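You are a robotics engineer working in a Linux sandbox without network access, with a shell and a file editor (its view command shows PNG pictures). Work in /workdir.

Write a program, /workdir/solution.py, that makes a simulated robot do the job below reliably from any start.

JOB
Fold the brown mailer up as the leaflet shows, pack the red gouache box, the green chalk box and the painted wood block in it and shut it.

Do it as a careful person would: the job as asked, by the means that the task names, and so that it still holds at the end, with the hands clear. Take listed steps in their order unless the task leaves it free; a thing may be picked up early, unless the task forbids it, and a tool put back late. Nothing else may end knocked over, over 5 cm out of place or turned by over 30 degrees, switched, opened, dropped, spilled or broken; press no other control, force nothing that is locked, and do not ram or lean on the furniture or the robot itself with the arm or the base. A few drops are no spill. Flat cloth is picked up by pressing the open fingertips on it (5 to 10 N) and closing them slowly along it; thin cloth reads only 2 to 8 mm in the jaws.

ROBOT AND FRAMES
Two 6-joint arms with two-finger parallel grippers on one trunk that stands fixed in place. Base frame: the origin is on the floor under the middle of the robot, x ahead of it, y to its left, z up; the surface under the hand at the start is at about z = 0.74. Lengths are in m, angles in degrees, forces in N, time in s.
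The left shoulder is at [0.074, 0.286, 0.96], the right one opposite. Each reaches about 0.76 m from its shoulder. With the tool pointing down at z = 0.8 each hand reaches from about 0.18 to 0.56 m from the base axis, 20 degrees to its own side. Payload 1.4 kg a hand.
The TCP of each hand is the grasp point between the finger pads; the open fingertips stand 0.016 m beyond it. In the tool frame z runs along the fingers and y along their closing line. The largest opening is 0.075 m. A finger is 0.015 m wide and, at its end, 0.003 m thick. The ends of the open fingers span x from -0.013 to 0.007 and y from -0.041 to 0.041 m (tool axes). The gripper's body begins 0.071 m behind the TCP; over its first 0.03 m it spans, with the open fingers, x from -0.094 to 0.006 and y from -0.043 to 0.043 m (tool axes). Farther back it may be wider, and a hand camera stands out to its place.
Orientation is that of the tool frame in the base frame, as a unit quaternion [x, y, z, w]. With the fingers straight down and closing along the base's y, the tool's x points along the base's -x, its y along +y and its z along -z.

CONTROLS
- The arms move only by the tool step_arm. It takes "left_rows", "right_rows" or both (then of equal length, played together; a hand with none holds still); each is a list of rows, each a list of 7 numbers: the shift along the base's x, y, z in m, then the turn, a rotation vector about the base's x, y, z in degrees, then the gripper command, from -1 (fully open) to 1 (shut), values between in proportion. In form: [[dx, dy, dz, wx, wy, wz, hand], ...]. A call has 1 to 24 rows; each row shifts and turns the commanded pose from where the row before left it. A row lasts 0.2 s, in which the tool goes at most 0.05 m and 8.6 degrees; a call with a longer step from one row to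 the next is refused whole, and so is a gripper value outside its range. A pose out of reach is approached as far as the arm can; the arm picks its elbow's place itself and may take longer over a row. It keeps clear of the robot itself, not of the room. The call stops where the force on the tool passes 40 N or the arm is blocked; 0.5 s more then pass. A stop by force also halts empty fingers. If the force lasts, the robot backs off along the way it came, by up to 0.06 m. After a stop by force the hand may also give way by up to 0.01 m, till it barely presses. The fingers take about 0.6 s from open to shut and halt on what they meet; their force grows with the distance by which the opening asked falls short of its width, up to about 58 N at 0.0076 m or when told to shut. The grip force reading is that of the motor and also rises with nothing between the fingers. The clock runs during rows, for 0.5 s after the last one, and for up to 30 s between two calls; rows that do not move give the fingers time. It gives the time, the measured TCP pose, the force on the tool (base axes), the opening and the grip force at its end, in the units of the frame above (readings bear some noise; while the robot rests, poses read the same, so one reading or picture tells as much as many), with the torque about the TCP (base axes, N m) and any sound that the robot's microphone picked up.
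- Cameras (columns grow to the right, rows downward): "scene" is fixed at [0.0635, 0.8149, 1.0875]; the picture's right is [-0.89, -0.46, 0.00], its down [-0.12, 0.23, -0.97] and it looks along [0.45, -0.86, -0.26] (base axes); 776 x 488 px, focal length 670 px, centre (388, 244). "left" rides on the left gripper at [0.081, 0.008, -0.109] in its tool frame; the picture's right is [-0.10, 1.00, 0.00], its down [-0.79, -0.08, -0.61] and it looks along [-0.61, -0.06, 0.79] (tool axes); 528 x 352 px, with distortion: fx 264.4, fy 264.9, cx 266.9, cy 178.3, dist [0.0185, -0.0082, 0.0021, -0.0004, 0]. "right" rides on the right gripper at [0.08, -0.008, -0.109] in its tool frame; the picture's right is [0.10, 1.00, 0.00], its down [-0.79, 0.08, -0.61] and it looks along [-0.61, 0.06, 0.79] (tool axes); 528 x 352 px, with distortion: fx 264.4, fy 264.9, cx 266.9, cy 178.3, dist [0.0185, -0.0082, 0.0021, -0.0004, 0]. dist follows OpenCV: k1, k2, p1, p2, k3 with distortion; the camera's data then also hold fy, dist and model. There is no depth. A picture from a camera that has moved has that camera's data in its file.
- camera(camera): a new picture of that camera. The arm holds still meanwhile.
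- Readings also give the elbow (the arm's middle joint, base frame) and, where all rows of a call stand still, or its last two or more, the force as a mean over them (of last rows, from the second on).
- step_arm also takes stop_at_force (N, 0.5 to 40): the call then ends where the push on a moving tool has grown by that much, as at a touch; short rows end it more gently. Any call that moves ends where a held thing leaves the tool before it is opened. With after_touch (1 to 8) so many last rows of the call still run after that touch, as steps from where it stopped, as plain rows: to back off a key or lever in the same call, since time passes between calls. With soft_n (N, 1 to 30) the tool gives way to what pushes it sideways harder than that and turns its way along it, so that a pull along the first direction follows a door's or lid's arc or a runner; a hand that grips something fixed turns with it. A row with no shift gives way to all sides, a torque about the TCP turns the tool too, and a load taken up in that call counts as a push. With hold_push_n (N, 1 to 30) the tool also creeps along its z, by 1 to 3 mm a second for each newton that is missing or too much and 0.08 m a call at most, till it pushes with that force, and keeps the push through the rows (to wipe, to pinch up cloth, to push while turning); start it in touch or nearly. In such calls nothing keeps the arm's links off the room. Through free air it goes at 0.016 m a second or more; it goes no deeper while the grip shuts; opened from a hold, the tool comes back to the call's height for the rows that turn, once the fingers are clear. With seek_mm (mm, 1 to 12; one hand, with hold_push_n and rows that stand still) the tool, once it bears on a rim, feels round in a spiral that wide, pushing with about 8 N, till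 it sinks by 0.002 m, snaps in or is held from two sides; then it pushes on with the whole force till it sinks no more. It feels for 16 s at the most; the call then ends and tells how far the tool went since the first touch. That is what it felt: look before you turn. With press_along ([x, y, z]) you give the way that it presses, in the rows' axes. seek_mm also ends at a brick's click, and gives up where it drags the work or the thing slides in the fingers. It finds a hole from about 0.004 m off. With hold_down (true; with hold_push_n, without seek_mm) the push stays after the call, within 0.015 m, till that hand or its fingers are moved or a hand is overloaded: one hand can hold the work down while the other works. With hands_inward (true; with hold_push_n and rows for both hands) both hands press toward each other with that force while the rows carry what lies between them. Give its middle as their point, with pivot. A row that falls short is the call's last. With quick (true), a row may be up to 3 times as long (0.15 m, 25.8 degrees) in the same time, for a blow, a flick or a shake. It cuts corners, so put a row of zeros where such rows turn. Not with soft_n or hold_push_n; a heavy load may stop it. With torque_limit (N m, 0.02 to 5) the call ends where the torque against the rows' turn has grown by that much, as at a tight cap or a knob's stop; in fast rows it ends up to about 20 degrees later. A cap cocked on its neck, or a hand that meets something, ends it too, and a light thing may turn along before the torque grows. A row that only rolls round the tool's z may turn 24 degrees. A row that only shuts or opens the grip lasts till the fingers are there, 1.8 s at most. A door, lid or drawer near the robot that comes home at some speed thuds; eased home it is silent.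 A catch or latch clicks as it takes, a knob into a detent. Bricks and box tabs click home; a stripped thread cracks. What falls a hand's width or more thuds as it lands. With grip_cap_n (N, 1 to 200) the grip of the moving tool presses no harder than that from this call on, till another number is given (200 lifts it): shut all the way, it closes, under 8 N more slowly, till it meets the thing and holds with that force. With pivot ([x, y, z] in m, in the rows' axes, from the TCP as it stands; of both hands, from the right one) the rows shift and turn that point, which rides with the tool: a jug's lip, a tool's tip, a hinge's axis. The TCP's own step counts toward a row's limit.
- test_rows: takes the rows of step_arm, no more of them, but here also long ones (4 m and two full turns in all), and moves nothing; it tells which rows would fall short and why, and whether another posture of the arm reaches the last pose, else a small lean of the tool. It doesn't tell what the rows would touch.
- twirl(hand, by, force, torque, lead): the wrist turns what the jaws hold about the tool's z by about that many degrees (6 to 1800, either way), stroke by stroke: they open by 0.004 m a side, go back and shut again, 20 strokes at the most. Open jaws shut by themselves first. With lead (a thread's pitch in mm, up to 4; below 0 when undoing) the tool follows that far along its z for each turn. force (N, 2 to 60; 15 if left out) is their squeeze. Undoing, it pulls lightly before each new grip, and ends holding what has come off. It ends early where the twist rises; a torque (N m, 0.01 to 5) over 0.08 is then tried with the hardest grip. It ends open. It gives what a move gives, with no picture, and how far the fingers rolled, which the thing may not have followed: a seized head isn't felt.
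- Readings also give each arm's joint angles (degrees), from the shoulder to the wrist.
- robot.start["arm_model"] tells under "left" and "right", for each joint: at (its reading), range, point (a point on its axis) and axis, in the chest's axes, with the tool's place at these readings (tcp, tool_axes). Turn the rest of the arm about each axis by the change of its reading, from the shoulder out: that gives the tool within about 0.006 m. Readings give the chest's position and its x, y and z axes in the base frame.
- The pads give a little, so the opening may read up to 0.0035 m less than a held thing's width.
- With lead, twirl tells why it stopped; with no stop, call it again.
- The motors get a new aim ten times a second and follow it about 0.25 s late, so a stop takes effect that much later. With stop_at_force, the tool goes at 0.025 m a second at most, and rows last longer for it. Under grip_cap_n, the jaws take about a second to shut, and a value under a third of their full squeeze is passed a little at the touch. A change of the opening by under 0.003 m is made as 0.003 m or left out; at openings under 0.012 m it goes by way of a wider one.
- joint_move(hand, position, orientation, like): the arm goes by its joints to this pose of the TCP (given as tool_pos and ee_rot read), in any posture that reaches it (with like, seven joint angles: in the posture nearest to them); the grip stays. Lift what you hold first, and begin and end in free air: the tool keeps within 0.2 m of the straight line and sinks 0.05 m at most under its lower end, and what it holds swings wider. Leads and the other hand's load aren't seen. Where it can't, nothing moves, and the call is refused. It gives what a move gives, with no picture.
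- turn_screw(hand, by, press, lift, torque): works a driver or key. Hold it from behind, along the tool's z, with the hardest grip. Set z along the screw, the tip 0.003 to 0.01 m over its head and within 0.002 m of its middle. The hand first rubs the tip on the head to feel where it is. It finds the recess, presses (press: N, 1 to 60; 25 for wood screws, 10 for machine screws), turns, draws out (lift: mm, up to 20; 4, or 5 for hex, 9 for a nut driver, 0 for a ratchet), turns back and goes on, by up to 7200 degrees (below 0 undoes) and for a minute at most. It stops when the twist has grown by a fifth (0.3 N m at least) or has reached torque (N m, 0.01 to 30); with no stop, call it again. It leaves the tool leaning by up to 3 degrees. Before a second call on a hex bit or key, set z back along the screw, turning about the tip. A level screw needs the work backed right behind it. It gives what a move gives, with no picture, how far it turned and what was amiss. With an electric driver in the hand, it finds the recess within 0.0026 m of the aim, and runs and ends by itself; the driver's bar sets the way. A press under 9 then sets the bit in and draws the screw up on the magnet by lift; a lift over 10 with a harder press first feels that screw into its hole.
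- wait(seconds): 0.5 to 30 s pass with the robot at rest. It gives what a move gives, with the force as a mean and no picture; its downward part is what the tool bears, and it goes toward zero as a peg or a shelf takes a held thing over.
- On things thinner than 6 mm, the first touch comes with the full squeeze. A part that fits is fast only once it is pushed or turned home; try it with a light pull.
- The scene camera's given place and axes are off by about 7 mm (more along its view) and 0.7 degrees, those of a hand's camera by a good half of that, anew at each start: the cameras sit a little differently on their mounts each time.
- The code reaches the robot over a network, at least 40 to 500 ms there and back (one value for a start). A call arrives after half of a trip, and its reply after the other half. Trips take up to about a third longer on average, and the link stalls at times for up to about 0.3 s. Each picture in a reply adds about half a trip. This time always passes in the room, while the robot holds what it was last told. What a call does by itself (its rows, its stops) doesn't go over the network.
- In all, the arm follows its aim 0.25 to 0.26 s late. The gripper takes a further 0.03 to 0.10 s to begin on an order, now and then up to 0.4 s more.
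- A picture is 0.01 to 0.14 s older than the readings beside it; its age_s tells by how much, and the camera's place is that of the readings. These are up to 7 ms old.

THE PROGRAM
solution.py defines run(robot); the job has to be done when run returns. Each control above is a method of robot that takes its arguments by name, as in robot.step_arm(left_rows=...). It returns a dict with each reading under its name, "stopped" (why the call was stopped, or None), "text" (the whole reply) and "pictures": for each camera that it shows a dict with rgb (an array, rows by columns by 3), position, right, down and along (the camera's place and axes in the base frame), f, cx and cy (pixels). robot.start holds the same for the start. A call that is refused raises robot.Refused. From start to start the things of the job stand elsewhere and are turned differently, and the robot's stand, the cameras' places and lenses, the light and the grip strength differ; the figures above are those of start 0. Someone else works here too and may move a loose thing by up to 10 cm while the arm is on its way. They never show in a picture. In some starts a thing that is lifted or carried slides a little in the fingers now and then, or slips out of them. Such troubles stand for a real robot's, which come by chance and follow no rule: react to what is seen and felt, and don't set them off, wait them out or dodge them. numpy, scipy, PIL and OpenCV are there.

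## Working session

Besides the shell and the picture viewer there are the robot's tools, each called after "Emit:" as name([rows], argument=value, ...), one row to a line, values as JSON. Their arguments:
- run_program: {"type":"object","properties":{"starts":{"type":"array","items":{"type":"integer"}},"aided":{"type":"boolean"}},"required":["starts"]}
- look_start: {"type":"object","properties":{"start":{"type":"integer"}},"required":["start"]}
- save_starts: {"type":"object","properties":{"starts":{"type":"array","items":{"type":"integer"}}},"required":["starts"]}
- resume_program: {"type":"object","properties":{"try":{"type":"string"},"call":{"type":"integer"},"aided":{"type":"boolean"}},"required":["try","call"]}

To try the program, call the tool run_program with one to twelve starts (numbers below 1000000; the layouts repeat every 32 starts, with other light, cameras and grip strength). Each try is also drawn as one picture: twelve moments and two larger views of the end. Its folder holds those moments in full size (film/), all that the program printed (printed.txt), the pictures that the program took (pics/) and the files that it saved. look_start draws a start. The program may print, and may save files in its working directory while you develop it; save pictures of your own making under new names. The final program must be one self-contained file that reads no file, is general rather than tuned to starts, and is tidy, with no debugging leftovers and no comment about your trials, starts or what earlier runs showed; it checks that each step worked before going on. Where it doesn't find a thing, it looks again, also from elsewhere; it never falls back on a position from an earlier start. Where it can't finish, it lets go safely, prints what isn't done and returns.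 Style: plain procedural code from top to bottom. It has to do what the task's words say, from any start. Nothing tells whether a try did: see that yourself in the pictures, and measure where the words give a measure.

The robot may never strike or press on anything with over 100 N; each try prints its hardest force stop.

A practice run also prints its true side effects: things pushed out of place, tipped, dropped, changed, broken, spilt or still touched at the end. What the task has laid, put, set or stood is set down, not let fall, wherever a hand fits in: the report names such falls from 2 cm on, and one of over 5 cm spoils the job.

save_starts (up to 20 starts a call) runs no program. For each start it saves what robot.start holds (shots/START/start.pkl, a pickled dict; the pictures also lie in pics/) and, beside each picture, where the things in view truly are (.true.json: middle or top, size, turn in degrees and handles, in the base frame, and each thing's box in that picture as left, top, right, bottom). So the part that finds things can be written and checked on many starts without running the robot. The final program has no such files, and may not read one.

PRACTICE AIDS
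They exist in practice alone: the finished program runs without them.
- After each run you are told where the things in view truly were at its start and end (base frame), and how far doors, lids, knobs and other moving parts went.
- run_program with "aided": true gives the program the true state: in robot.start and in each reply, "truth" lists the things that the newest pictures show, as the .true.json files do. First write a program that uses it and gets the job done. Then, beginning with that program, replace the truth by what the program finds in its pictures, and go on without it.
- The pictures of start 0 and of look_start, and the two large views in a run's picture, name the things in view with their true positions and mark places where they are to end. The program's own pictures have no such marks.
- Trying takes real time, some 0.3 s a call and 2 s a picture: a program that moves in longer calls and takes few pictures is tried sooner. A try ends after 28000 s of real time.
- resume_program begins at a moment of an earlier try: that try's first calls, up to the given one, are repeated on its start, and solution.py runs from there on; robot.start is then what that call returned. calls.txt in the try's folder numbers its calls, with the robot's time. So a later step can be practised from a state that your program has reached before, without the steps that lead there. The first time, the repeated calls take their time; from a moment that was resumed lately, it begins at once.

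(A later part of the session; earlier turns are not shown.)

```bash
cd /workdir && cat vision.py
```

```text
import cv2
from scipy.ndimage import map_coordinates
from scipy.optimize import least_squares
from motion import *

CARD = 3.0
FINGER = np.array([(6.5, 6.5, -9), (6.5, 3.0, 16), (6.5, 0.5, 16), (-5, 0.5, 16), (-19, 1.1, 4)])
MAP_CORNER, MAP_CELL, MAP_SIZE = np.array([0.0, -700]), 3.0, (300, 500)


def mirrored(half):
    return half + [(-u, v) for u, v in half[::-1]]


def mailer_panels():
    """name: parent, a point of the crease, its axis, outline. In the flat blank u runs along the front wall and v towards the lid."""
    panels = {'base': (None, (0, 0), (1, 0), mirrored([(90.7, -56.5), (90.7, 56.5)])),
              'front': ('base', (0, -56.5), (-1, 0), mirrored([(88.5, -125.2), (88.5, -56.5)])),
              'back': ('base', (0, 56.5), (1, 0), mirrored([(88.5, 56.5), (88.5, 125.7)])),
              'lid': ('back', (0, 125.7), (1, 0), mirrored([(81, 125.7), (81, 235.3)])),
              'tuck': ('lid', (0, 235.3), (1, 0), mirrored([(77, 235.3), (77, 277), (74.5, 288), (66, 296), (55, 299)]))}
    ear = [(87.4, 60), (141, 61), (141, 107), (118, 121), (87.4, 123)]
    for side in (1, -1):
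        for name, parent, crease, outline in [
                ('front ear', 'front', 87.4, [(u, -v) for u, v in ear]), ('back ear', 'back', 87.4, ear),
                ('outer', 'base', 90.7, [(90.7, -57.7), (159.8, -57.7), (159.8, 57.7), (90.7, 57.7)]),
                ('top', ('outer', side), 159.8, [(159.8, -57.7), (166.7, -53.5), (166.7, 53.5), (159.8, 57.7)]),
                ('inner', ('top', side), 166.7, [(166.7, -53.5), (235, -50.6), (235, -40), (237.5, -38), (237.5, -20), (235, -18),
                                                 (235, 18), (237.5, 20), (237.5, 38), (235, 40), (235, 50.6), (166.7, 53.5)]),
                ('wing', 'lid', 79.7, [(79.7, 128), (99.5, 132.7), (109, 138.3), (118.3, 146.2), (130.4, 159.3), (142, 175.5), (142, 208), (79.7, 230)])]:
            panels[name, side] = (parent, (side * crease, 0), (0, -side), [(side * u, v) for u, v in outline])
    return panels


def along_edges(corners, spacing, shortest=0):
    points, directions = [], []
    for a, b in zip(corners, corners[1:]):
        length = np.linalg.norm(b - a)
        if length > shortest:
            count = max(1, int(length / spacing))
            points += [a + (b - a) * (i + 0.5) / count for i in range(count)]
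            directions += [(b - a) / length] * count
    return np.array(points), np.array(directions)


def panel_edges():
    """For points along all panel edges: the panel's number, the point, the edge's direction and the way out of the panel."""
    parts = []
    for i, corners in enumerate(CORNERS):
        points, directions = along_edges(np.vstack([corners, corners[:1]]), 5, shortest=10)
        outward = np.cross(directions, [0, 0, 1])
        outward *= np.sign(((points - corners.mean(0)) * outward).sum())
        parts.append((np.full(len(points), i), points, directions, outward))
    return [np.concatenate(part) for part in zip(*parts)]


PANELS = mailer_panels()
CORNERS = [np.c_[outline, np.zeros(len(outline))] for *_, outline in PANELS.values()]
EDGES = panel_edges()


def panel_frames(pose, folds):
    """Rotations and shifts that take each panel from the flat blank to its place in the room."""
    frames = {None: (rot_z(pose[2]), np.array([pose[0], pose[1], TABLE + CARD / 2]))}
    for name, (parent, point, axis, _) in PANELS.items():
        rot, shift = frames[parent]
        folded = rot @ turn_matrix(np.multiply([*axis, 0], folds[name])) if folds.get(name) else rot
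        frames[name] = folded, shift + (rot - folded) @ [*point, 0]
    return [np.array(part[1:]) for part in zip(*frames.values())]


def placed(frames, panel, points):
    return np.einsum('nij,nj->ni', frames[0][panel], points) + frames[1][panel]


def picture_from(hand, shot):
    pos, rot = read_pose(hand)
    axes = np.array([shot['right'], shot['down'], shot['along']]).T
    arm = state[hand]
    arm.setdefault('mount', (rot.T @ (1000 * np.array(shot['position']) - pos), turn_matrix(turn_vector(rot.T @ axes))))
    rgb = cv2.GaussianBlur(shot['rgb'].astype(np.float32), (0, 0), 0.7)
    warmth = (rgb[..., 0] - rgb[..., 1]) / (rgb.sum(2) + 20)
    blueness = (rgb[..., 2] - rgb[..., 1]) / (rgb.sum(2) + 20)
    if 'table_colour' not in arm:
        lit = rgb.mean(2) > 70
        green = lit & (warmth + blueness < np.percentile((warmth + blueness)[lit], 8) + 0.04)
        arm['table_colour'] = np.median(warmth[green]), np.median(blueness[green])
    return dict(hand=hand, joints=read_joints(hand), heading=arm['heading'], gap=read_gap(hand), rgb=rgb,
                warmth=(warmth - arm['table_colour'][0]) / 0.105, blueness=(blueness - arm['table_colour'][1]) / 0.105,
                lens=(shot['f'], shot.get('fy', shot['f']), shot['cx'], shot['cy'], *shot.get('dist', [0] * 5)))


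def take_picture(hand):
    return picture_from(hand, state['robot'].camera(camera=HANDS[hand])['pictures'][HANDS[hand]])


def mounted(mount, change):
    return mount[0] + change[3:6], turn_matrix(change[:3]) @ mount[1]


def camera_of(picture, offsets=None, mount=None):
    arm = state[picture['hand']]
    pos, rot = forward(picture['hand'], picture['joints'] + (arm['offsets'] if offsets is None else offsets))
    mount = mount or arm['mount']
    return pos + rot @ mount[0], rot @ mount[1], picture['lens']


def project(camera, points):
    pos, axes, (fx, fy, cx, cy, k1, k2, p1, p2, _) = camera
    local = (points - pos) @ axes
    depth = np.maximum(local[..., 2], 1)
    x, y = local[..., 0] / depth, local[..., 1] / depth
    r = np.minimum(x * x + y * y, 2.5)
    bend = 1 + k1 * r + k2 * r * r
    x, y = x * bend + 2 * p1 * x * y + p2 * (r + 2 * x * x), y * bend + p1 * (r + 2 * y * y) + 2 * p2 * x * y
    return np.stack([fx * x + cx, fy * y + cy], -1)


def sample(image, pixels):
    return map_coordinates(image, [pixels[..., 1], pixels[..., 0]], order=1, cval=np.nan)


def across(camera, points, directions, outward):
    """Pixels of points on edges, and there the picture's unit normals to the edges."""
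    pixels = project(camera, points)
    normals = (project(camera, points + directions) - pixels)[:, ::-1] * [1, -1]
    normals /= np.linalg.norm(normals, axis=1, keepdims=True) + 1e-9
    return pixels, normals * np.sign(((project(camera, points + outward) - pixels) * normals).sum(1, keepdims=True))


def profiles(image, pixels, normals, reach):
    return sample(image, pixels[:, None] + np.arange(-reach - 3, reach + 3.1, 0.5)[:, None] * normals[:, None])


def steepest(values, allowed, reach):
    """Place and height of the steepest allowed rise in each profile."""
    rise = np.nan_to_num(values[:, 8:-4] - values[:, 4:-8])
    best = (rise * allowed).argmax(1).clip(1, rise.shape[1] - 2)
    rows = np.arange(len(best))
    a, b, c = rise[rows, best - 1], rise[rows, best], rise[rows, best + 1]
    return (best + np.clip((c - a) / (2 * (2 * b - a - c) + 1e-9), -1, 1)) / 2 - reach, b * allowed[rows, best]


def misses(camera, points, pixels, normals):
    return ((project(camera, points) - pixels) * normals).sum(1)


def find_finger_edges(picture, mount, reach):
    parts = []
    for side in (1, -1):
        points, directions = along_edges((FINGER + [0, picture['gap'] / 2, 0]) * [1, side, 1], 2.5)
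        parts.append((points, directions, (points - [0, side * (picture['gap'] / 2 + 3), -15]) / 20))
    points, directions, outward = [np.vstack(part) for part in zip(*parts)]
    pixels, normals = across((*mount, picture['lens']), points, directions, outward)
    values = profiles(picture['rgb'].mean(2), pixels, normals, reach)
    shift, height = steepest(values, (values[:, :-12] < 85) & (values[:, 12:] > 1.6 * values[:, :-12]), reach)
    return points[height > 15], (pixels + shift[:, None] * normals)[height > 15], normals[height > 15]


def silhouette(camera, frames, shape):
    mask = np.zeros(shape, np.uint8)
    for corners, rot, shift in zip(CORNERS, *frames):
        slab = np.vstack([corners + [0, 0, CARD / 2], corners - [0, 0, CARD / 2]]) @ rot.T + shift
        cv2.fillConvexPoly(mask, cv2.convexHull(np.int32(8 * project(camera, slab).clip(-3000, 3000))), 1, shift=3)
    return mask


def find_outline(picture, camera, frames, reach):
    """Where the mailer's outline really stands out against the table: panel, point on it, pixel, normal."""
    panel, points, directions, outward = EDGES
    turned = (frames[0], 0 * frames[1])
    directions, outward = placed(turned, panel, directions), placed(turned, panel, outward)
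    middle = placed(frames, panel, points)
    pixels, normals = across(camera, middle, directions, outward)
    face = np.sign(((project(camera, middle + frames[0][panel, :, 2]) - pixels) * normals).sum(1))
    points = points + np.outer(face, [0, 0, CARD / 2])
    pixels = project(camera, placed(frames, panel, points))
    covered = silhouette(camera, frames, picture['warmth'].shape).astype(np.float32)
    clear = sample(covered, pixels + 2.5 * normals) + sample(covered, pixels + 5 * normals) < 0.1
    values = -profiles(picture['warmth'], pixels[clear], normals[clear], reach)
    shift, height = steepest(values, (values[:, :-12] < -0.65) & (values[:, 12:] > -0.35), reach)
    found = np.flatnonzero(clear)[height > 0.3]
    return panel[found], points[found], pixels[found] + shift[height > 0.3, None] * normals[found], normals[found]


def map_points(up=0):
    cells = np.moveaxis(np.indices(MAP_SIZE), 0, -1) * MAP_CELL + MAP_CORNER
    return np.dstack([cells, np.full(MAP_SIZE, TABLE + up)])


def map_mask(polygons):
    mask = np.zeros(MAP_SIZE, np.uint8)
    for corners in polygons:
        cv2.fillPoly(mask, [np.int32(8 * (corners[:, :2] - MAP_CORNER)[:, ::-1] / MAP_CELL)], 1, shift=3)
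    return mask


def footprint(pose, folds={}):
    return map_mask([corners @ rot.T + shift for corners, rot, shift in zip(CORNERS, *panel_frames(pose, folds))])


def search_blank(picture):
    """Best match of the flat blank in one picture: score (1 is perfect) and pose."""
    pixels = project(camera_of(picture), map_points())
    warmth, light = sample(picture['warmth'], pixels), sample(picture['rgb'].mean(2), pixels)
    seen = np.float32(1.0 * ((abs(warmth - 1) < 0.45) & (light > 55)) - ((warmth < 0.3) & (light > 55)))
    half, middle, best = 110, np.array(MAP_SIZE) // 2, (-1, None)
    seen = np.pad(seen, half)
    for yaw in range(-180, 180, 4):
        inside = footprint([*(MAP_CORNER + middle * MAP_CELL), yaw])[middle[0] - half:middle[0] + half + 1, middle[1] - half:middle[1] + half + 1]
        inner, rim = inside - cv2.erode(inside, np.ones((17, 17))), cv2.dilate(inside, np.ones((17, 17))) - inside
        template = np.float32(inner / inner.sum() + inside / inside.sum() - 2.0 * rim / rim.sum()) / 4
        _, score, _, (j, i) = cv2.minMaxLoc(cv2.matchTemplate(seen, template, cv2.TM_CCORR))
        if score > best[0]:
            best = score, np.array([*(MAP_CORNER + MAP_CELL * np.array([i, j])), yaw])
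    return best


def calibrate(views, pose):
    """Fits both arms' joint offsets, their cameras' mounts and the blank's pose. views: a picture and a first guess of the pose in it."""
    def model(x, hand):
        own = x[3:15] if hand > 0 else x[15:]
        return own[:6], mounted(state[hand]['mount'], own[6:])

    def residuals(x):
        frames, parts = panel_frames(x[:3], {}), [x[3:] / np.tile(np.repeat([2.5, 3, 0.3, 3.5], 3), 2)]
        for picture, (panel, points, *found), fingers in zip(pictures, outlines, finger_edges):
            offsets, mount = model(x, picture['hand'])
            parts.append(0.25 * misses(camera_of(picture, offsets, mount), placed(frames, panel, points), *found))
            parts.append(0.5 * misses((*mount, picture['lens']), *fingers))
            parts.append((forward(picture['hand'], picture['joints'] + offsets)[0] - forward(picture['hand'], picture['joints'])[0]) / 12)
        return np.concatenate(parts)

    x = np.r_[pose, np.zeros(24)]
    for reach, count in [(14, 2), (9, 2), (16, None), (9, None), (5, None), (3, None)]:
        pictures = [picture for picture, _ in views[:count]]
        outlines = [find_outline(picture, camera_of(picture, *model(x, picture['hand'])), panel_frames(guess if reach == 14 else x[:3], {}), reach)
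                    for picture, guess in views[:count]]
        finger_edges = [find_finger_edges(picture, model(x, picture['hand'])[1], reach) for picture in pictures]
        x = least_squares(residuals, x, loss='soft_l1', f_scale=max(reach / 8, 0.6), ftol=1e-4).x
    frames = panel_frames(x[:3], {})
    errors = [misses(camera_of(picture, *model(x, picture['hand'])), placed(frames, panel, points), *found) for picture, (panel, points, *found) in zip(pictures, outlines)]
    for hand in HANDS:
        state[hand]['offsets'], state[hand]['mount'] = model(x, hand)
    return x, errors


def fit_mailer(pictures, pose, folds, loose={}, reaches=(16, 9, 5, 3), doubt=(15, 15, 5)):
    """Refines the pose and the loose creases (name: doubt in degrees). Also gives the number of outline points that agree."""
    first = np.r_[pose, [folds.get(name, 0) for name in loose]]
    cameras = [camera_of(picture) for picture in pictures]
    frames_of = lambda x: panel_frames(x[:3], {**folds, **dict(zip(loose, x[3:]))})

    def residuals(x):
        frames = frames_of(x)
        errors = [0.3 * misses(camera, placed(frames, panel, points), *found) for camera, (panel, points, *found) in zip(cameras, outlines)]
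        return np.concatenate([(x - first) / np.r_[doubt, list(loose.values())], *errors])

    x = first
    for reach in reaches:
        outlines = [find_outline(picture, camera, frames_of(x), reach) for picture, camera in zip(pictures, cameras)]
        fit = least_squares(residuals, x, loss='soft_l1', f_scale=max(reach / 16, 0.4), ftol=1e-4)
        x = fit.x
    return x[:3], {**folds, **dict(zip(loose, x[3:]))}, int((abs(fit.fun[len(x):]) < 0.75).sum())


def table_seen(pictures):
    """Map of the places at which some picture shows the bare table."""
    seen = np.zeros(MAP_SIZE, bool)
    for picture in pictures:
        bare = (abs(picture['warmth']) < 0.4) & (abs(picture['blueness']) < 0.3) & (picture['rgb'].mean(2) > 45)
        seen |= sample(np.float32(bare), project(camera_of(picture), map_points())) > 0.9
    return seen
```

```bash
cd /workdir && cat steps.py acts.py devrun.py dry.py cal9.py
```

```text
from vision import *
def note(tag, hand=None): pass


def place(hand, ahead, out, up):
    """Point given from the middle of the base panel: away from the robot, towards the hand's side, above the table."""
    x, y, yaw = state[hand].get('box', state['box'])
    return np.array([x, y, TABLE]) + rot_z(wrap(yaw, 90)) @ [ahead, hand * out, up]


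def tool_axes(hand, lean, pitch=0, spin=0):
    """The body leans out to the hand's side by lean and back to the robot by pitch; spin turns the camera inwards."""
    return rot_x(-hand * lean) @ rot_y(-pitch) @ rot_z(hand * spin) @ DOWN


def key(hand, ahead, out, up, lean, pitch=0, spin=0, gap=0, finger=0, push=(0, 0, 0), **pace):
    """finger 1: the point is the tip of the outer finger, -1: of the inner one. push: ahead, out, up."""
    rot = rot_z(wrap(state[hand].get('box', state['box'])[2], 90)) @ tool_axes(hand, lean, pitch, spin)
    at = place(hand, ahead, out, up) - finger * hand * max(gap, 0) / 2 * rot[:, 1]
    return dict(at=at, rot=rot, gap=gap, push=place(hand, *push) - place(hand, 0, 0, 0), **pace)


def rise(hand, up=150):
    at = state[hand]['aim']['at']
    return [dict(push=np.zeros(3), at=at + [0, 0, 6]), dict(at=[at[0], at[1], max(TABLE + up, at[2] + 6)])]


def look_with_both(x, y, out, up, lean, pitch, spin, gap=OPEN):
    move_both({hand: [dict(at=[x, y + hand * out, TABLE + up], rot=tool_axes(hand, lean, pitch, spin), gap=gap)] for hand in HANDS})
    return [take_picture(hand) for hand in HANDS]


def survey():
    """Finds the blank and calibrates both arms on its outline."""
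    best = {hand: (0, None, None) for hand in HANDS}
    for view in [(340, 40, 190, 200, 0, 0, -50), (380, 40, 260, 190, 0, 0, -85), (310, 40, 150, 200, 0, 0, 0)]:
        for picture in look_with_both(*view):
            score, pose = search_blank(picture)
            if score > best[picture['hand']][0]:
                best[picture['hand']] = score, picture, pose
        if min(score for score, *_ in best.values()) > 0.5:
            break
    if min(score for score, *_ in best.values()) < 0.35:
        raise Trouble('the flat mailer was not found')
    views = [best[hand][1:] for hand in HANDS]
    pose = views[0][1]
    middle = pose[:2] + rot_z(pose[2])[:2, 1] * 60
    x, y = np.clip(middle[0], 370, 420), np.clip(middle[1], -30, 90)
    for ahead, *view in [(-30, 120, 130, 35, 0, 0, 40), (20, 150, 130, 10, -5, -70, 0), (-40, 110, 110, 15, 15, -25, 20),
                         (10, 110, 110, 45, -10, 20, 60), (-10, 150, 90, 15, -5, -40, 0)]:
        views += [(picture, None) for picture in look_with_both(x + ahead, y, *view)]
    wide = look_with_both(330, 40, 190, 200, 0, 0, 60)
    x, errors = calibrate(views, pose)
    state['box'] = x[:3]
    for hand in HANDS:
        arm = state[hand]
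        arm['aim']['at'], arm['aim']['rot'] = tip_of(hand, arm['joints'] + arm['offsets'])
    state['dev'] = views, wide, x, errors
    state['free'] = table_seen([picture for picture, _ in views] + wide) | (footprint(state['box']) > 0)


def room_ahead():
    """How far the table is free in front of the robot."""
    blocked = cv2.morphologyEx(np.uint8(~state['free']), cv2.MORPH_OPEN, np.ones((15, 15))) > 0
    x, y, _ = np.moveaxis(map_points(), -1, 0)
    return x[blocked & (x > 560) & (abs(y - 20) < 170)].min(initial=800)


def look_at_blank(guess):
    middle = guess[:2] + rot_z(guess[2])[:2, 1] * 60
    pictures = look_with_both(np.clip(middle[0] - 50, 310, 400), np.clip(middle[1], -30, 90), 130, 190, 5, 0, -20, 0)
    pose, _, agreeing = fit_mailer(pictures, guess, {}, reaches=(30, 20, 12, 6, 3), doubt=(40, 40, 15))
    if agreeing < 150:
        pose, _, agreeing = fit_mailer(pictures, max(map(search_blank, pictures), key=lambda match: match[0])[1], {})
    if agreeing < 100:
        raise Trouble('the flat mailer was lost from sight')
    state['box'] = pose
    state['agree'] = agreeing


def on_blank(pose, points):
    return np.asarray(points) @ rot_z(pose[2])[:2, :2].T + pose[:2]


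def drag_blank(poses):
    """Two fingertips press on the blank, far apart, and take it through these poses."""
    spots = np.array([(side * u, v) for side in (1, -1) for u, v in [(113, -90), (113, 90), (108, 185), (125, 0), (200, 0)]])
    tracks = np.array([on_blank(pose, spots) for pose in poses])
    apart = tracks[:, :, None] - tracks[:, None]
    cost = {hand: (np.maximum(240 - tracks[..., 0], 0) + np.maximum(np.hypot(tracks[..., 0] - 60, tracks[..., 1] - 300 * hand) - 510, 0)).max(0) for hand in HANDS}
    merit = np.minimum(apart[..., 1].min(0), 260) - 4 * (cost[1][:, None] + cost[-1])
    chosen = dict(zip(HANDS, np.unravel_index(merit.argmax(), merit.shape)))

    print(spots[chosen[1]], spots[chosen[-1]])
    def touch(hand, i, up, force=0, pull=(0, 0), **pace):
        x, y = tracks[i, chosen[hand]]
        rot = tool_axes(hand, np.clip(22 - hand * y / 12, 0, 25), np.clip((x - 330) / 8, 0, 25), np.clip(x - 340, -70, 0))
        return dict(at=[x, y, TABLE + up], rot=rot, gap=0, push=[*pull, -force], **pace)

    def pulling(hand, i):
        way = tracks[i, chosen[hand]] - tracks[i - 1, chosen[hand]]
        return touch(hand, i, CARD, 5, friction[hand] * way / (np.linalg.norm(way) + 0.3) + extra[hand])

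    move_both({hand: [touch(hand, 0, 70), touch(hand, 0, 25), touch(hand, 0, 12, rows=2), touch(hand, 0, CARD, step=3), touch(hand, 0, CARD, 5, rows=3)] for hand in HANDS})
    note('press', 2)
    friction, extra = {hand: 2.5 for hand in HANDS}, {hand: np.zeros(2) for hand in HANDS}
    for part in np.array_split(np.arange(1, len(poses)), 3) + [[-1, -1]]:
        move_both({hand: [pulling(hand, i) for i in part] for hand in HANDS})
        note('drag', 2)
        for hand in HANDS:
            extra[hand] = np.clip(extra[hand] + 0.12 * (state[hand]['aim']['at'] - read_tip(hand)[0])[:2], -3, 3)
    move_both({hand: [touch(hand, -1, CARD, 3, rows=2), touch(hand, -1, 10), touch(hand, -1, 70)] for hand in HANDS})


def turn_blank():
    """Lays the blank crosswise, with the lid before one hand and the front wall before the other."""
    far = room_ahead() - 15
    state['lid_hand'] = hand = 1 if cos(state['box'][2]) > 0 else -1
    goal = np.array([np.clip(far - 245, 355, 400), 20 - 70 * hand, 90 - 90 * hand])
    corners = np.vstack(CORNERS)[:, :2]
    print('far', far, 'goal', goal)
    for _ in range(6):
        pose = state['box']
        change = np.r_[goal[:2] - pose[:2], wrap(goal[2] - pose[2])]
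        if abs(change[2]) < 4 and np.hypot(*change[:2]) < 15:
            return
        change /= np.ceil(max(abs(change[2]) / 50, np.hypot(*change[:2]) / 130))
        poses = pose + np.outer(np.linspace(0, 1, 4 + int(max(abs(change[2]) / 3, np.hypot(*change[:2]) / 8))), change)
        for later in poses[1:]:
            later[0] -= max(0, on_blank(later, corners)[:, 0].max() - max(far, on_blank(pose, corners)[:, 0].max()))
        drag_blank(poses)
        look_at_blank(poses[-1])
        note('seen')
        print('   wanted', poses[-1], 'got', state['box'], state['agree'])
    raise Trouble('the flat mailer would not turn')
from motion import *
def note(tag, hand=None): pass

def place(hand, ahead, out, up):
    """Point given from the middle of the base panel: away from the robot, towards the hand's side, above the table."""
    x, y, yaw = state['box']
    return np.array([x, y, TABLE]) + rot_z(wrap(yaw, 90)) @ [ahead, hand * out, up]

def facing(hand, lean, pitch=0, spin=0):
    """Tool axes: body leaning out to the hand's side by lean and back to the robot by pitch; spin turns the camera inwards."""
    return rot_z(wrap(state['box'][2], 90)) @ rot_x(-hand * lean) @ rot_y(-pitch) @ rot_z(hand * spin) @ DOWN

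def key(hand, ahead, out, up, lean, pitch=0, spin=0, gap=0, finger=0, push=(0, 0, 0), **pace):
    """finger 1: the point is the tip of the outer finger, -1: of the inner one. push: ahead, out, up."""
    rot = facing(hand, lean, pitch, spin)
    at = place(hand, ahead, out, up) - finger * hand * max(gap, 0) / 2 * rot[:, 1]
    return dict(at=at, rot=rot, gap=gap, push=place(hand, *push) - place(hand, 0, 0, 0), **pace)

def rise(hand, up=150):
    at = state[hand]['aim']['at']
    return [dict(push=np.zeros(3), at=at + [0, 0, 6]), dict(at=[at[0], at[1], max(TABLE + up, at[2] + 6)])]

def hold(hand, ahead, out, lean, pitch=0, force=12, over=110):
    k = lambda up, **kw: key(hand, ahead, out, up, lean, pitch, **kw)
    return [k(over), k(25), k(13, rows=2), k(3, step=3), k(3, push=(0, 0, -force), rows=3)]

def lift_edge(hand, ahead, hinge, length, first=32, second=50):
    edge = hinge + length
    k = lambda out, up, **kw: key(hand, ahead, out, up, 15, gap=38, finger=1, **kw)
    arc = lambda a, r, f=0, **kw: k(hinge + r * cos(a), r * sin(a), push=(0, -f * cos(a), -f * sin(a)), **kw)
    move(hand, k(edge + 10, 60), k(edge + 10, 20), k(edge + 10, 9, rows=2), k(edge + 10, 0, step=3), k(edge + 10, 0, push=(0, 0, -3), rows=2),
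         k(edge, 0, push=(0, 0, -3), step=3), k(edge, 0, push=(0, -6, -3), rows=3))
    note('push', hand)
    move(hand, arc(0, length, 6), arc(4, length, 6), *[arc(a, length, 6) for a in np.linspace(10, first, 4)])
    note('first', hand)
    move(hand, arc(first, length + 8, rows=2), k(edge + 10, length * sin(first)), k(edge + 10, 9), k(edge + 10, 0, step=3, push=(0, 0, -1)))
    note('back', hand)
    move(hand, k(edge - 6, 0, step=4, push=(0, 0, -1)), arc(15, length - 8, rows=2), arc(30, length - 10, rows=2), arc(second, length - 12, rows=2))
    note('second', hand)
    move(hand, arc(second - 15, length + 5), k(edge + 20, 35))
    note('set', hand)

def front_wall(hand, angle=143):
    move(-hand, *hold(-hand, 10, 40, 40)); note('hold', -hand)
    lift_edge(hand, 25, 56.5, 68.5)
    arc = lambda a, lean, r=52, **kw: key(hand, 10, 56.5 + r * cos(a) + 3 * sin(a), 1.5 + r * sin(a) - 3 * cos(a), lean, **kw)
    move(hand, key(hand, 10, 145, 25, 45), key(hand, 10, 140, 9, 45), arc(12, 45, 58, rows=2), *[arc(a, min(45, 45 - (a - 80) * .4)) for a in np.linspace(25, angle, 9)])
    note('over', hand); pause(6); note('dwell')
    move(hand, *[arc(a, 30) for a in np.linspace(angle, 70, 4)[1:]], key(hand, 10, 110, 110, 30)); note('free', hand)
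    move(-hand, *rise(-hand, 120))

def back_wall(hand, angle=140):
    move(-hand, *hold(-hand, 0, 18, 22, over=120)); note('hold', -hand)
    lift_edge(hand, 0, 235.3, 63.7, second=58)
    k = lambda out, up, lean=50, **kw: key(hand, -20, out, up, lean, **kw)
    arc = lambda a, lean, r=52, **kw: k(56.5 + r * cos(a) + 3 * sin(a), 1.5 + r * sin(a) - 3 * cos(a), lean, **kw)
    move(hand, k(315, 25, 45), k(310, 9, 45), k(283, 8, 45, step=12), k(268, 25, step=12), k(245, 60, step=15), k(215, 80, step=15)); note('up', hand)
    move(hand, k(170, 75, step=15), k(130, 58, step=15), arc(45, 50, step=15)); note('in', hand)
    move(hand, *[arc(a, 50 - max(a - 80, 0) * .3) for a in np.linspace(55, angle, 8)])
    note('over', hand); pause(6); note('dwell')
    move(hand, *[arc(a, 55) for a in np.linspace(angle, 70, 4)[1:]], k(150, 40, 60), k(260, 60, 60), k(300, 120, 30)); note('free', hand)
    move(-hand, *rise(-hand, 120))
"""dev wrapper for the real simulator (and the stand-in)"""
import os,time,pickle,traceback,numpy as np
np.set_printoptions(precision=1,suppress=True,linewidth=200)
import steps
from steps import *
SH={'front wall':'F','back wall':'B','lid':'Lid','tuck flap':'T','left ':'l','right ':'r','front ear':'fe','back ear':'be','outer wall':'O','wall top':'t','inner wall':'I','lid wing':'W'}
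def short(n):
    n=n[13:]
    for a,b in SH.items():
        if n==a or (a not in('lid',) and a in n): n=n.replace(a,b)
    return n
def truth(): return state['reply'].get('truth') or []
def true_of(name):
    for t in truth():
        if t['name']==name: return np.array([t['centre'][0]*1000,t['centre'][1]*1000,t['yaw']])
def box_truth(): return true_of('brown mailer')
def true_folds():
    o={}
    for t in truth():
        n=t['name'][13:]
        if 'now' in t and t['name'].startswith('brown mailer '):
            s=1 if n.startswith('right') else -1 if n.startswith('left') else 0; n=n.split(' ',1)[1] if s else n
            n={'front wall':'front','back wall':'back','tuck flap':'tuck','outer wall':'outer','wall top':'top','inner wall':'inner','lid wing':'wing'}.get(n,n); o[(n,s) if s else n]=t['now']
    return o
LAST={}
def note(tag,hand=None):
    o='%3d %3.0f %-6s'%(state['robot'].ncalls,state['reply']['time'],tag); Rb=rot_z(wrap(state['box'][2],90)) if 'box' in state else np.eye(3); I=lambda v:'('+','.join('%d'%round(x) for x in v)+')'
    for h in ([hand] if hand in(1,-1) else list(HANDS) if hand==2 else []):
        p,R=read_tip(h); a=state[h]['aim']; m=np.array([1,h,1])
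        o+=' %s e%s w%.0f F%s g%.0f'%(HANDS[h][0],I((p-a['at'])@Rb*m),np.linalg.norm(turn_vector(R@a['rot'].T)),I(reading(h,'contact_force')@Rb*m),read_gap(h))
    for t in truth():
        if 'now' in t and abs(t['now']-LAST.get(t['name'],0))>1.5: o+=' %s=%d'%(short(t['name']),round(t['now'])); LAST[t['name']]=t['now']
    b=box_truth()
    if b is not None and 'box' in state:
        d=b-state['box']; d[2]=wrap(d[2])
        if np.abs(d-LAST.get('box',0)).max()>1: o+=' box'+I(d); LAST['box']=d
    for t in truth():
        if t['name']=='brown mailer' and t.get('tilt'): o+=' tilt%d'%t['tilt']
    if state.get('margin',99)<6: o+=' margin%d'%state['margin']
    state['margin']=99; r=state['robot']
    o+=' '.join(getattr(r,'heard',[])); r.heard=[]
    if type(r).__name__=='Sim':
        t=r.touch; r.touch={}; g={}
        for (a,b),f in t.items():
            if f>.3 and (hand not in(1,-1) or a.startswith(HANDS[hand]) or 'finger' not in a or b not in('base',)):
                k=a[0]+a.split()[-1].replace('finger','f').split('.')[0]+'|'+(short(' '*13+b) if 'finger' not in b else b); g[k]=max(g.get(k,0),f)
        o+='  {'+' '.join('%s %.0f'%x for x in g.items())+'}'
    print(o,flush=True)
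steps.note=note
class Proxy:
    def __init__(s,r,n): s.r=r; s.ncalls=n; s.heard=[]; s.Refused=r.Refused; s.start=r.start
    def call(s,name,**kw):
        o=getattr(s.r,name)(**kw); s.ncalls+=1
        s.heard+=[' ['+l[:70]+']' for l in o['text'].split('\n') if 'sound' in l.lower() or 'heard' in l or 'microphone' in l]; return o
    def step_arm(s,**k): return s.call('step_arm',**k)
    def camera(s,**k): return s.call('camera',**k)
    def wait(s,**k): return s.call('wait',**k)
    def joint_move(s,**k): return s.call('joint_move',**k)
def begin(robot,resume=None):
    state.clear(); LAST.clear()
    if resume:
        n,st=pickle.load(open('/workdir/runs/%s/%s.pkl'%resume,'rb')); state.update(st,robot=Proxy(robot,n))
        if 'truth' in robot.start: state['reply']['truth']=robot.start['truth']
    else:
        state.update(robot=robot if type(robot).__name__=='Sim' else Proxy(robot,0),reply=robot.start)
        for h in HANDS: state[h]=dict(offsets=np.zeros(6)); start_from_readings(h)
def mark(name):
    pickle.dump((state['robot'].ncalls,{k:v for k,v in state.items() if k!='robot'}),open(name+'.pkl','wb')); print('MARK',name,'call',state['robot'].ncalls,'real %.0f'%(time.time()-T0[0]))
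T0=[0]
def guarded(robot,f,resume=None):
    T0[0]=time.time(); begin(robot,resume)
    try: f()
    except Exception: print(traceback.format_exc()[-900:]); mark('failed')
    finally: print('\n'*3000)
def snap(hand=None):
    return state['robot'].camera(camera=HANDS.get(hand,'scene'))
# stand-in
def local(s,exact=True):
    begin(s)
    if exact:
        for h in HANDS: state[h]['offsets']=s.off[HANDS[h]].copy(); start_from_readings(h)
        state['box']=box_truth()
def save(name):
    s=state['robot']; pickle.dump((s.snapshot(),s.vis,{k:v for k,v in state.items() if k!='robot'}),open('/workdir/states/'+name,'wb'))
def load(name):
    from sim import Sim
    snap,vis,st=pickle.load(open('/workdir/states/'+name,'rb')); s=Sim.__new__(Sim); s.__dict__.update(snap); s.vis=vis; s.film=[]; s.hook=None; s.filmdt=None
    state.clear(); state.update(st,robot=s); return s
FAR=[(.33,-.45,0),(.5,-.45,0),(.45,.52,0)]
"""run solution.py on the stand-in through the same wrapper"""
import sys,os,runpy,io,contextlib; sys.path.insert(0,'/workdir')
from sim import Sim
class W:
    def __init__(s,r): s.r=r
    def __getattr__(s,n): return getattr(s.r,n)
os.makedirs('/tmp/dry',exist_ok=True); os.chdir('/tmp/dry'); b=io.StringIO()
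with contextlib.redirect_stdout(b): runpy.run_path('/workdir/solution.py')['run'](W(Sim(int(sys.argv[1]),err=1)))
print(b.getvalue().strip())
from cal4 import *
import os,dev
def grav(h,q):
    def U(q):
        p,R,L,R5=dev.fk(HANDS[h],q,1); pts=[(L[0]+L[1])/2,(L[1]+L[2])/2,(L[2]+L[3])/2,L[3]+R[:,2]*0.03,p-0.1*R[:,2]-0.035*R[:,0]]
        return 9.81*sum(m*x[2] for m,x in zip([1.47,0.98,0.47,0.4,0.7],pts))
    return np.array([-(U(q+np.eye(6)[j]*.01)-U(q))/np.radians(.01) for j in range(6)])
if not os.path.exists('states/cal9.pkl'):
    D={}
    for s in(15,24,30):
        n,st=pickle.load(open(f'runs/019_start{s}/cal.pkl','rb')); state.update(st); true=st['true']
        for h in HANDS:
            Q=[p for p in st['P'] if p['hand']==h]
            for p in Q: p['rgb']=p['rgb'].astype('f4'); p['warmth']=p['warmth'].astype('f4')
            import glob,json
            s0=pickle.load(open(f'shots/{s}/start.pkl','rb')); state['reply']=s0; pos,rot=read_pose(h); ax=lambda c:np.array([c['right'],c['down'],c['along']]).T; c=s0['pictures'][HANDS[h]]
            state[h]['mount']=m0=(rot.T@(1000*np.array(c['position'])-pos),turn_matrix(turn_vector(rot.T@ax(c)))); fs=sorted(f for f in glob.glob(f'runs/019_start{s}/pics/*_{HANDS[h]}.json') if '/000_' not in f); assert len(fs)==len(Q); dd=[]
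            for p,f in zip(Q,fs):
                c=json.load(open(f)); R=turn_matrix(turn_vector(ax(c)))@m0[1].T; q=inverse(h,1000*np.array(c['position'])-R@m0[0],R)[0]; dd.append((q-p['joints'])*p['heading']); p['joints']=q
            print(m0[0],'creep',np.mean(dd[:11],0).round(2).tolist(),c['position'],c['right'])
            x=np.zeros(6); off=np.zeros(6)
            for reach in[16,10,5,3]:
                F=[find_finger_edges(p,mounted(m0,x),reach) for p in Q[:11]]
                x=least_squares(lambda x:np.r_[np.concatenate([misses((*mounted(m0,x),Q[0]['lens']),*f) for f in F])*.5,x/[.25,.25,.25,3,3,3]],x,loss='soft_l1').x
            m=state[h]['mount']=mounted(m0,x); e=np.concatenate([misses((*m,Q[0]['lens']),*f) for f in F]); print(s,h,x.round(1),'%.2f'%abs(e).mean(),end=' ')
            for i,p in enumerate(Q):
                c,res,obs,J=own(p,true,camera_of(p,off)[:2]); R=c[1]@m[1].T; p['dq']=inverse(h,c[0]-R@m[0],R)[0]-p['joints']; p['n']=len(res); p['e']=abs(res).mean(); p['obs']=obs; p['g']=grav(h,p['joints']); p['own']=c; p['res']=res
                if i==0: off=p['dq']
                if i<11: p['fing']=F[i]
                del p['rgb'],p['warmth'],p['blueness']
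            print(); D[s,h]=(true,Q,m)
    pickle.dump(D,open('states/cal9.pkl','wb'))
D=pickle.load(open('states/cal9.pkl','rb'))
G={'off':(6,4,0),'mount':(6,[.3,.3,.3,1,1,1],0),'hys':(6,[.2,.2,.1,.3,.3,.5],0),'base':(3,12,0),'tilt':(3,1.5,0),'sag':(6,[.01,.3,.3,1.5,1.5,2],0),'scale':(6,.7,0),'tool':(3,4,0)}
g0=np.array([0,8,4.8,0,.06,0]); q0=np.array([15,40,80,55,75,0])
def fk2(h,p,t):
    pos,R=forward(h,p['joints']+t['off']+t['hys']*p['heading']+t['sag']*(p['g']-g0)+t['scale']*(p['joints']-q0)/30); T=turn_matrix(t['tilt']); b=np.array([60,300*h,960.])
    return b+t['base']+T@(pos+R@t['tool']-b),T@R
CORN=np.array([(x,y,16) for x in(-5,6.5) for y in(-2.5,2.5)])
def solve(s,h,use,train=range(11)):
    true,Q,m=D[s,h]; sg=np.concatenate([np.ones(G[k][0])*G[k][1] for k in use]); fr=panel_frames(true,{})
    def un(x):
        t={k:np.zeros(G[k][0]) for k in G}; i=0
        for k in use: t[k]=x[i:i+G[k][0]]; i+=G[k][0]
        return t
    def one(p,t,k=3):
        mm=mounted(m,t['mount']); pos,R=fk2(h,p,t); pn,X,T,N=[o[::k] for o in p['obs']]; return misses((pos+R@mm[0],R@mm[1],p['lens']),placed(fr,pn,X),T,N)
    T=[Q[i] for i in train if Q[i]['e']<.5 and Q[i]['n']>50]
    r=least_squares(lambda x:np.concatenate([x/sg]+[.5*one(p,un(x)) for p in T]),np.zeros(len(sg)),loss='soft_l1',ftol=1e-4,x_scale=sg); t=un(r.x); z=[]
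    fp=footprint(true)
    for p in Q[11:]:
        pos,R=fk2(h,p,t); c=CORN@R.T+pos; c=c[c[:,2].argmin()]; i,j=((c[:2]-MAP_CORNER)/MAP_CELL).round().astype(int); z.append(c[2]-740-3*fp[i,j])
    z=np.delete(z,6)
    return 2*abs(r.fun[len(sg):]).mean(),np.array(z),t
if __name__=='__main__':
  for use in [[],['hys'],['hys','base'],['hys','base','tilt'],['hys','base','sag'],['hys','sag'],['hys','base','tilt','sag','scale']]:
    R=[solve(s,h,['off','mount']+use) for s,h in D]; Z=np.array([r[1] for r in R])
    print(use,'px',np.array([r[0] for r in R]).round(2).tolist(),'z',Z.mean(1).round(1),'sd',Z.std(1).round(1))
  for k in R[0][2]: print(k,str(np.array([r[2][k] for r in R]).round(1).tolist()).replace(' ',''))
```

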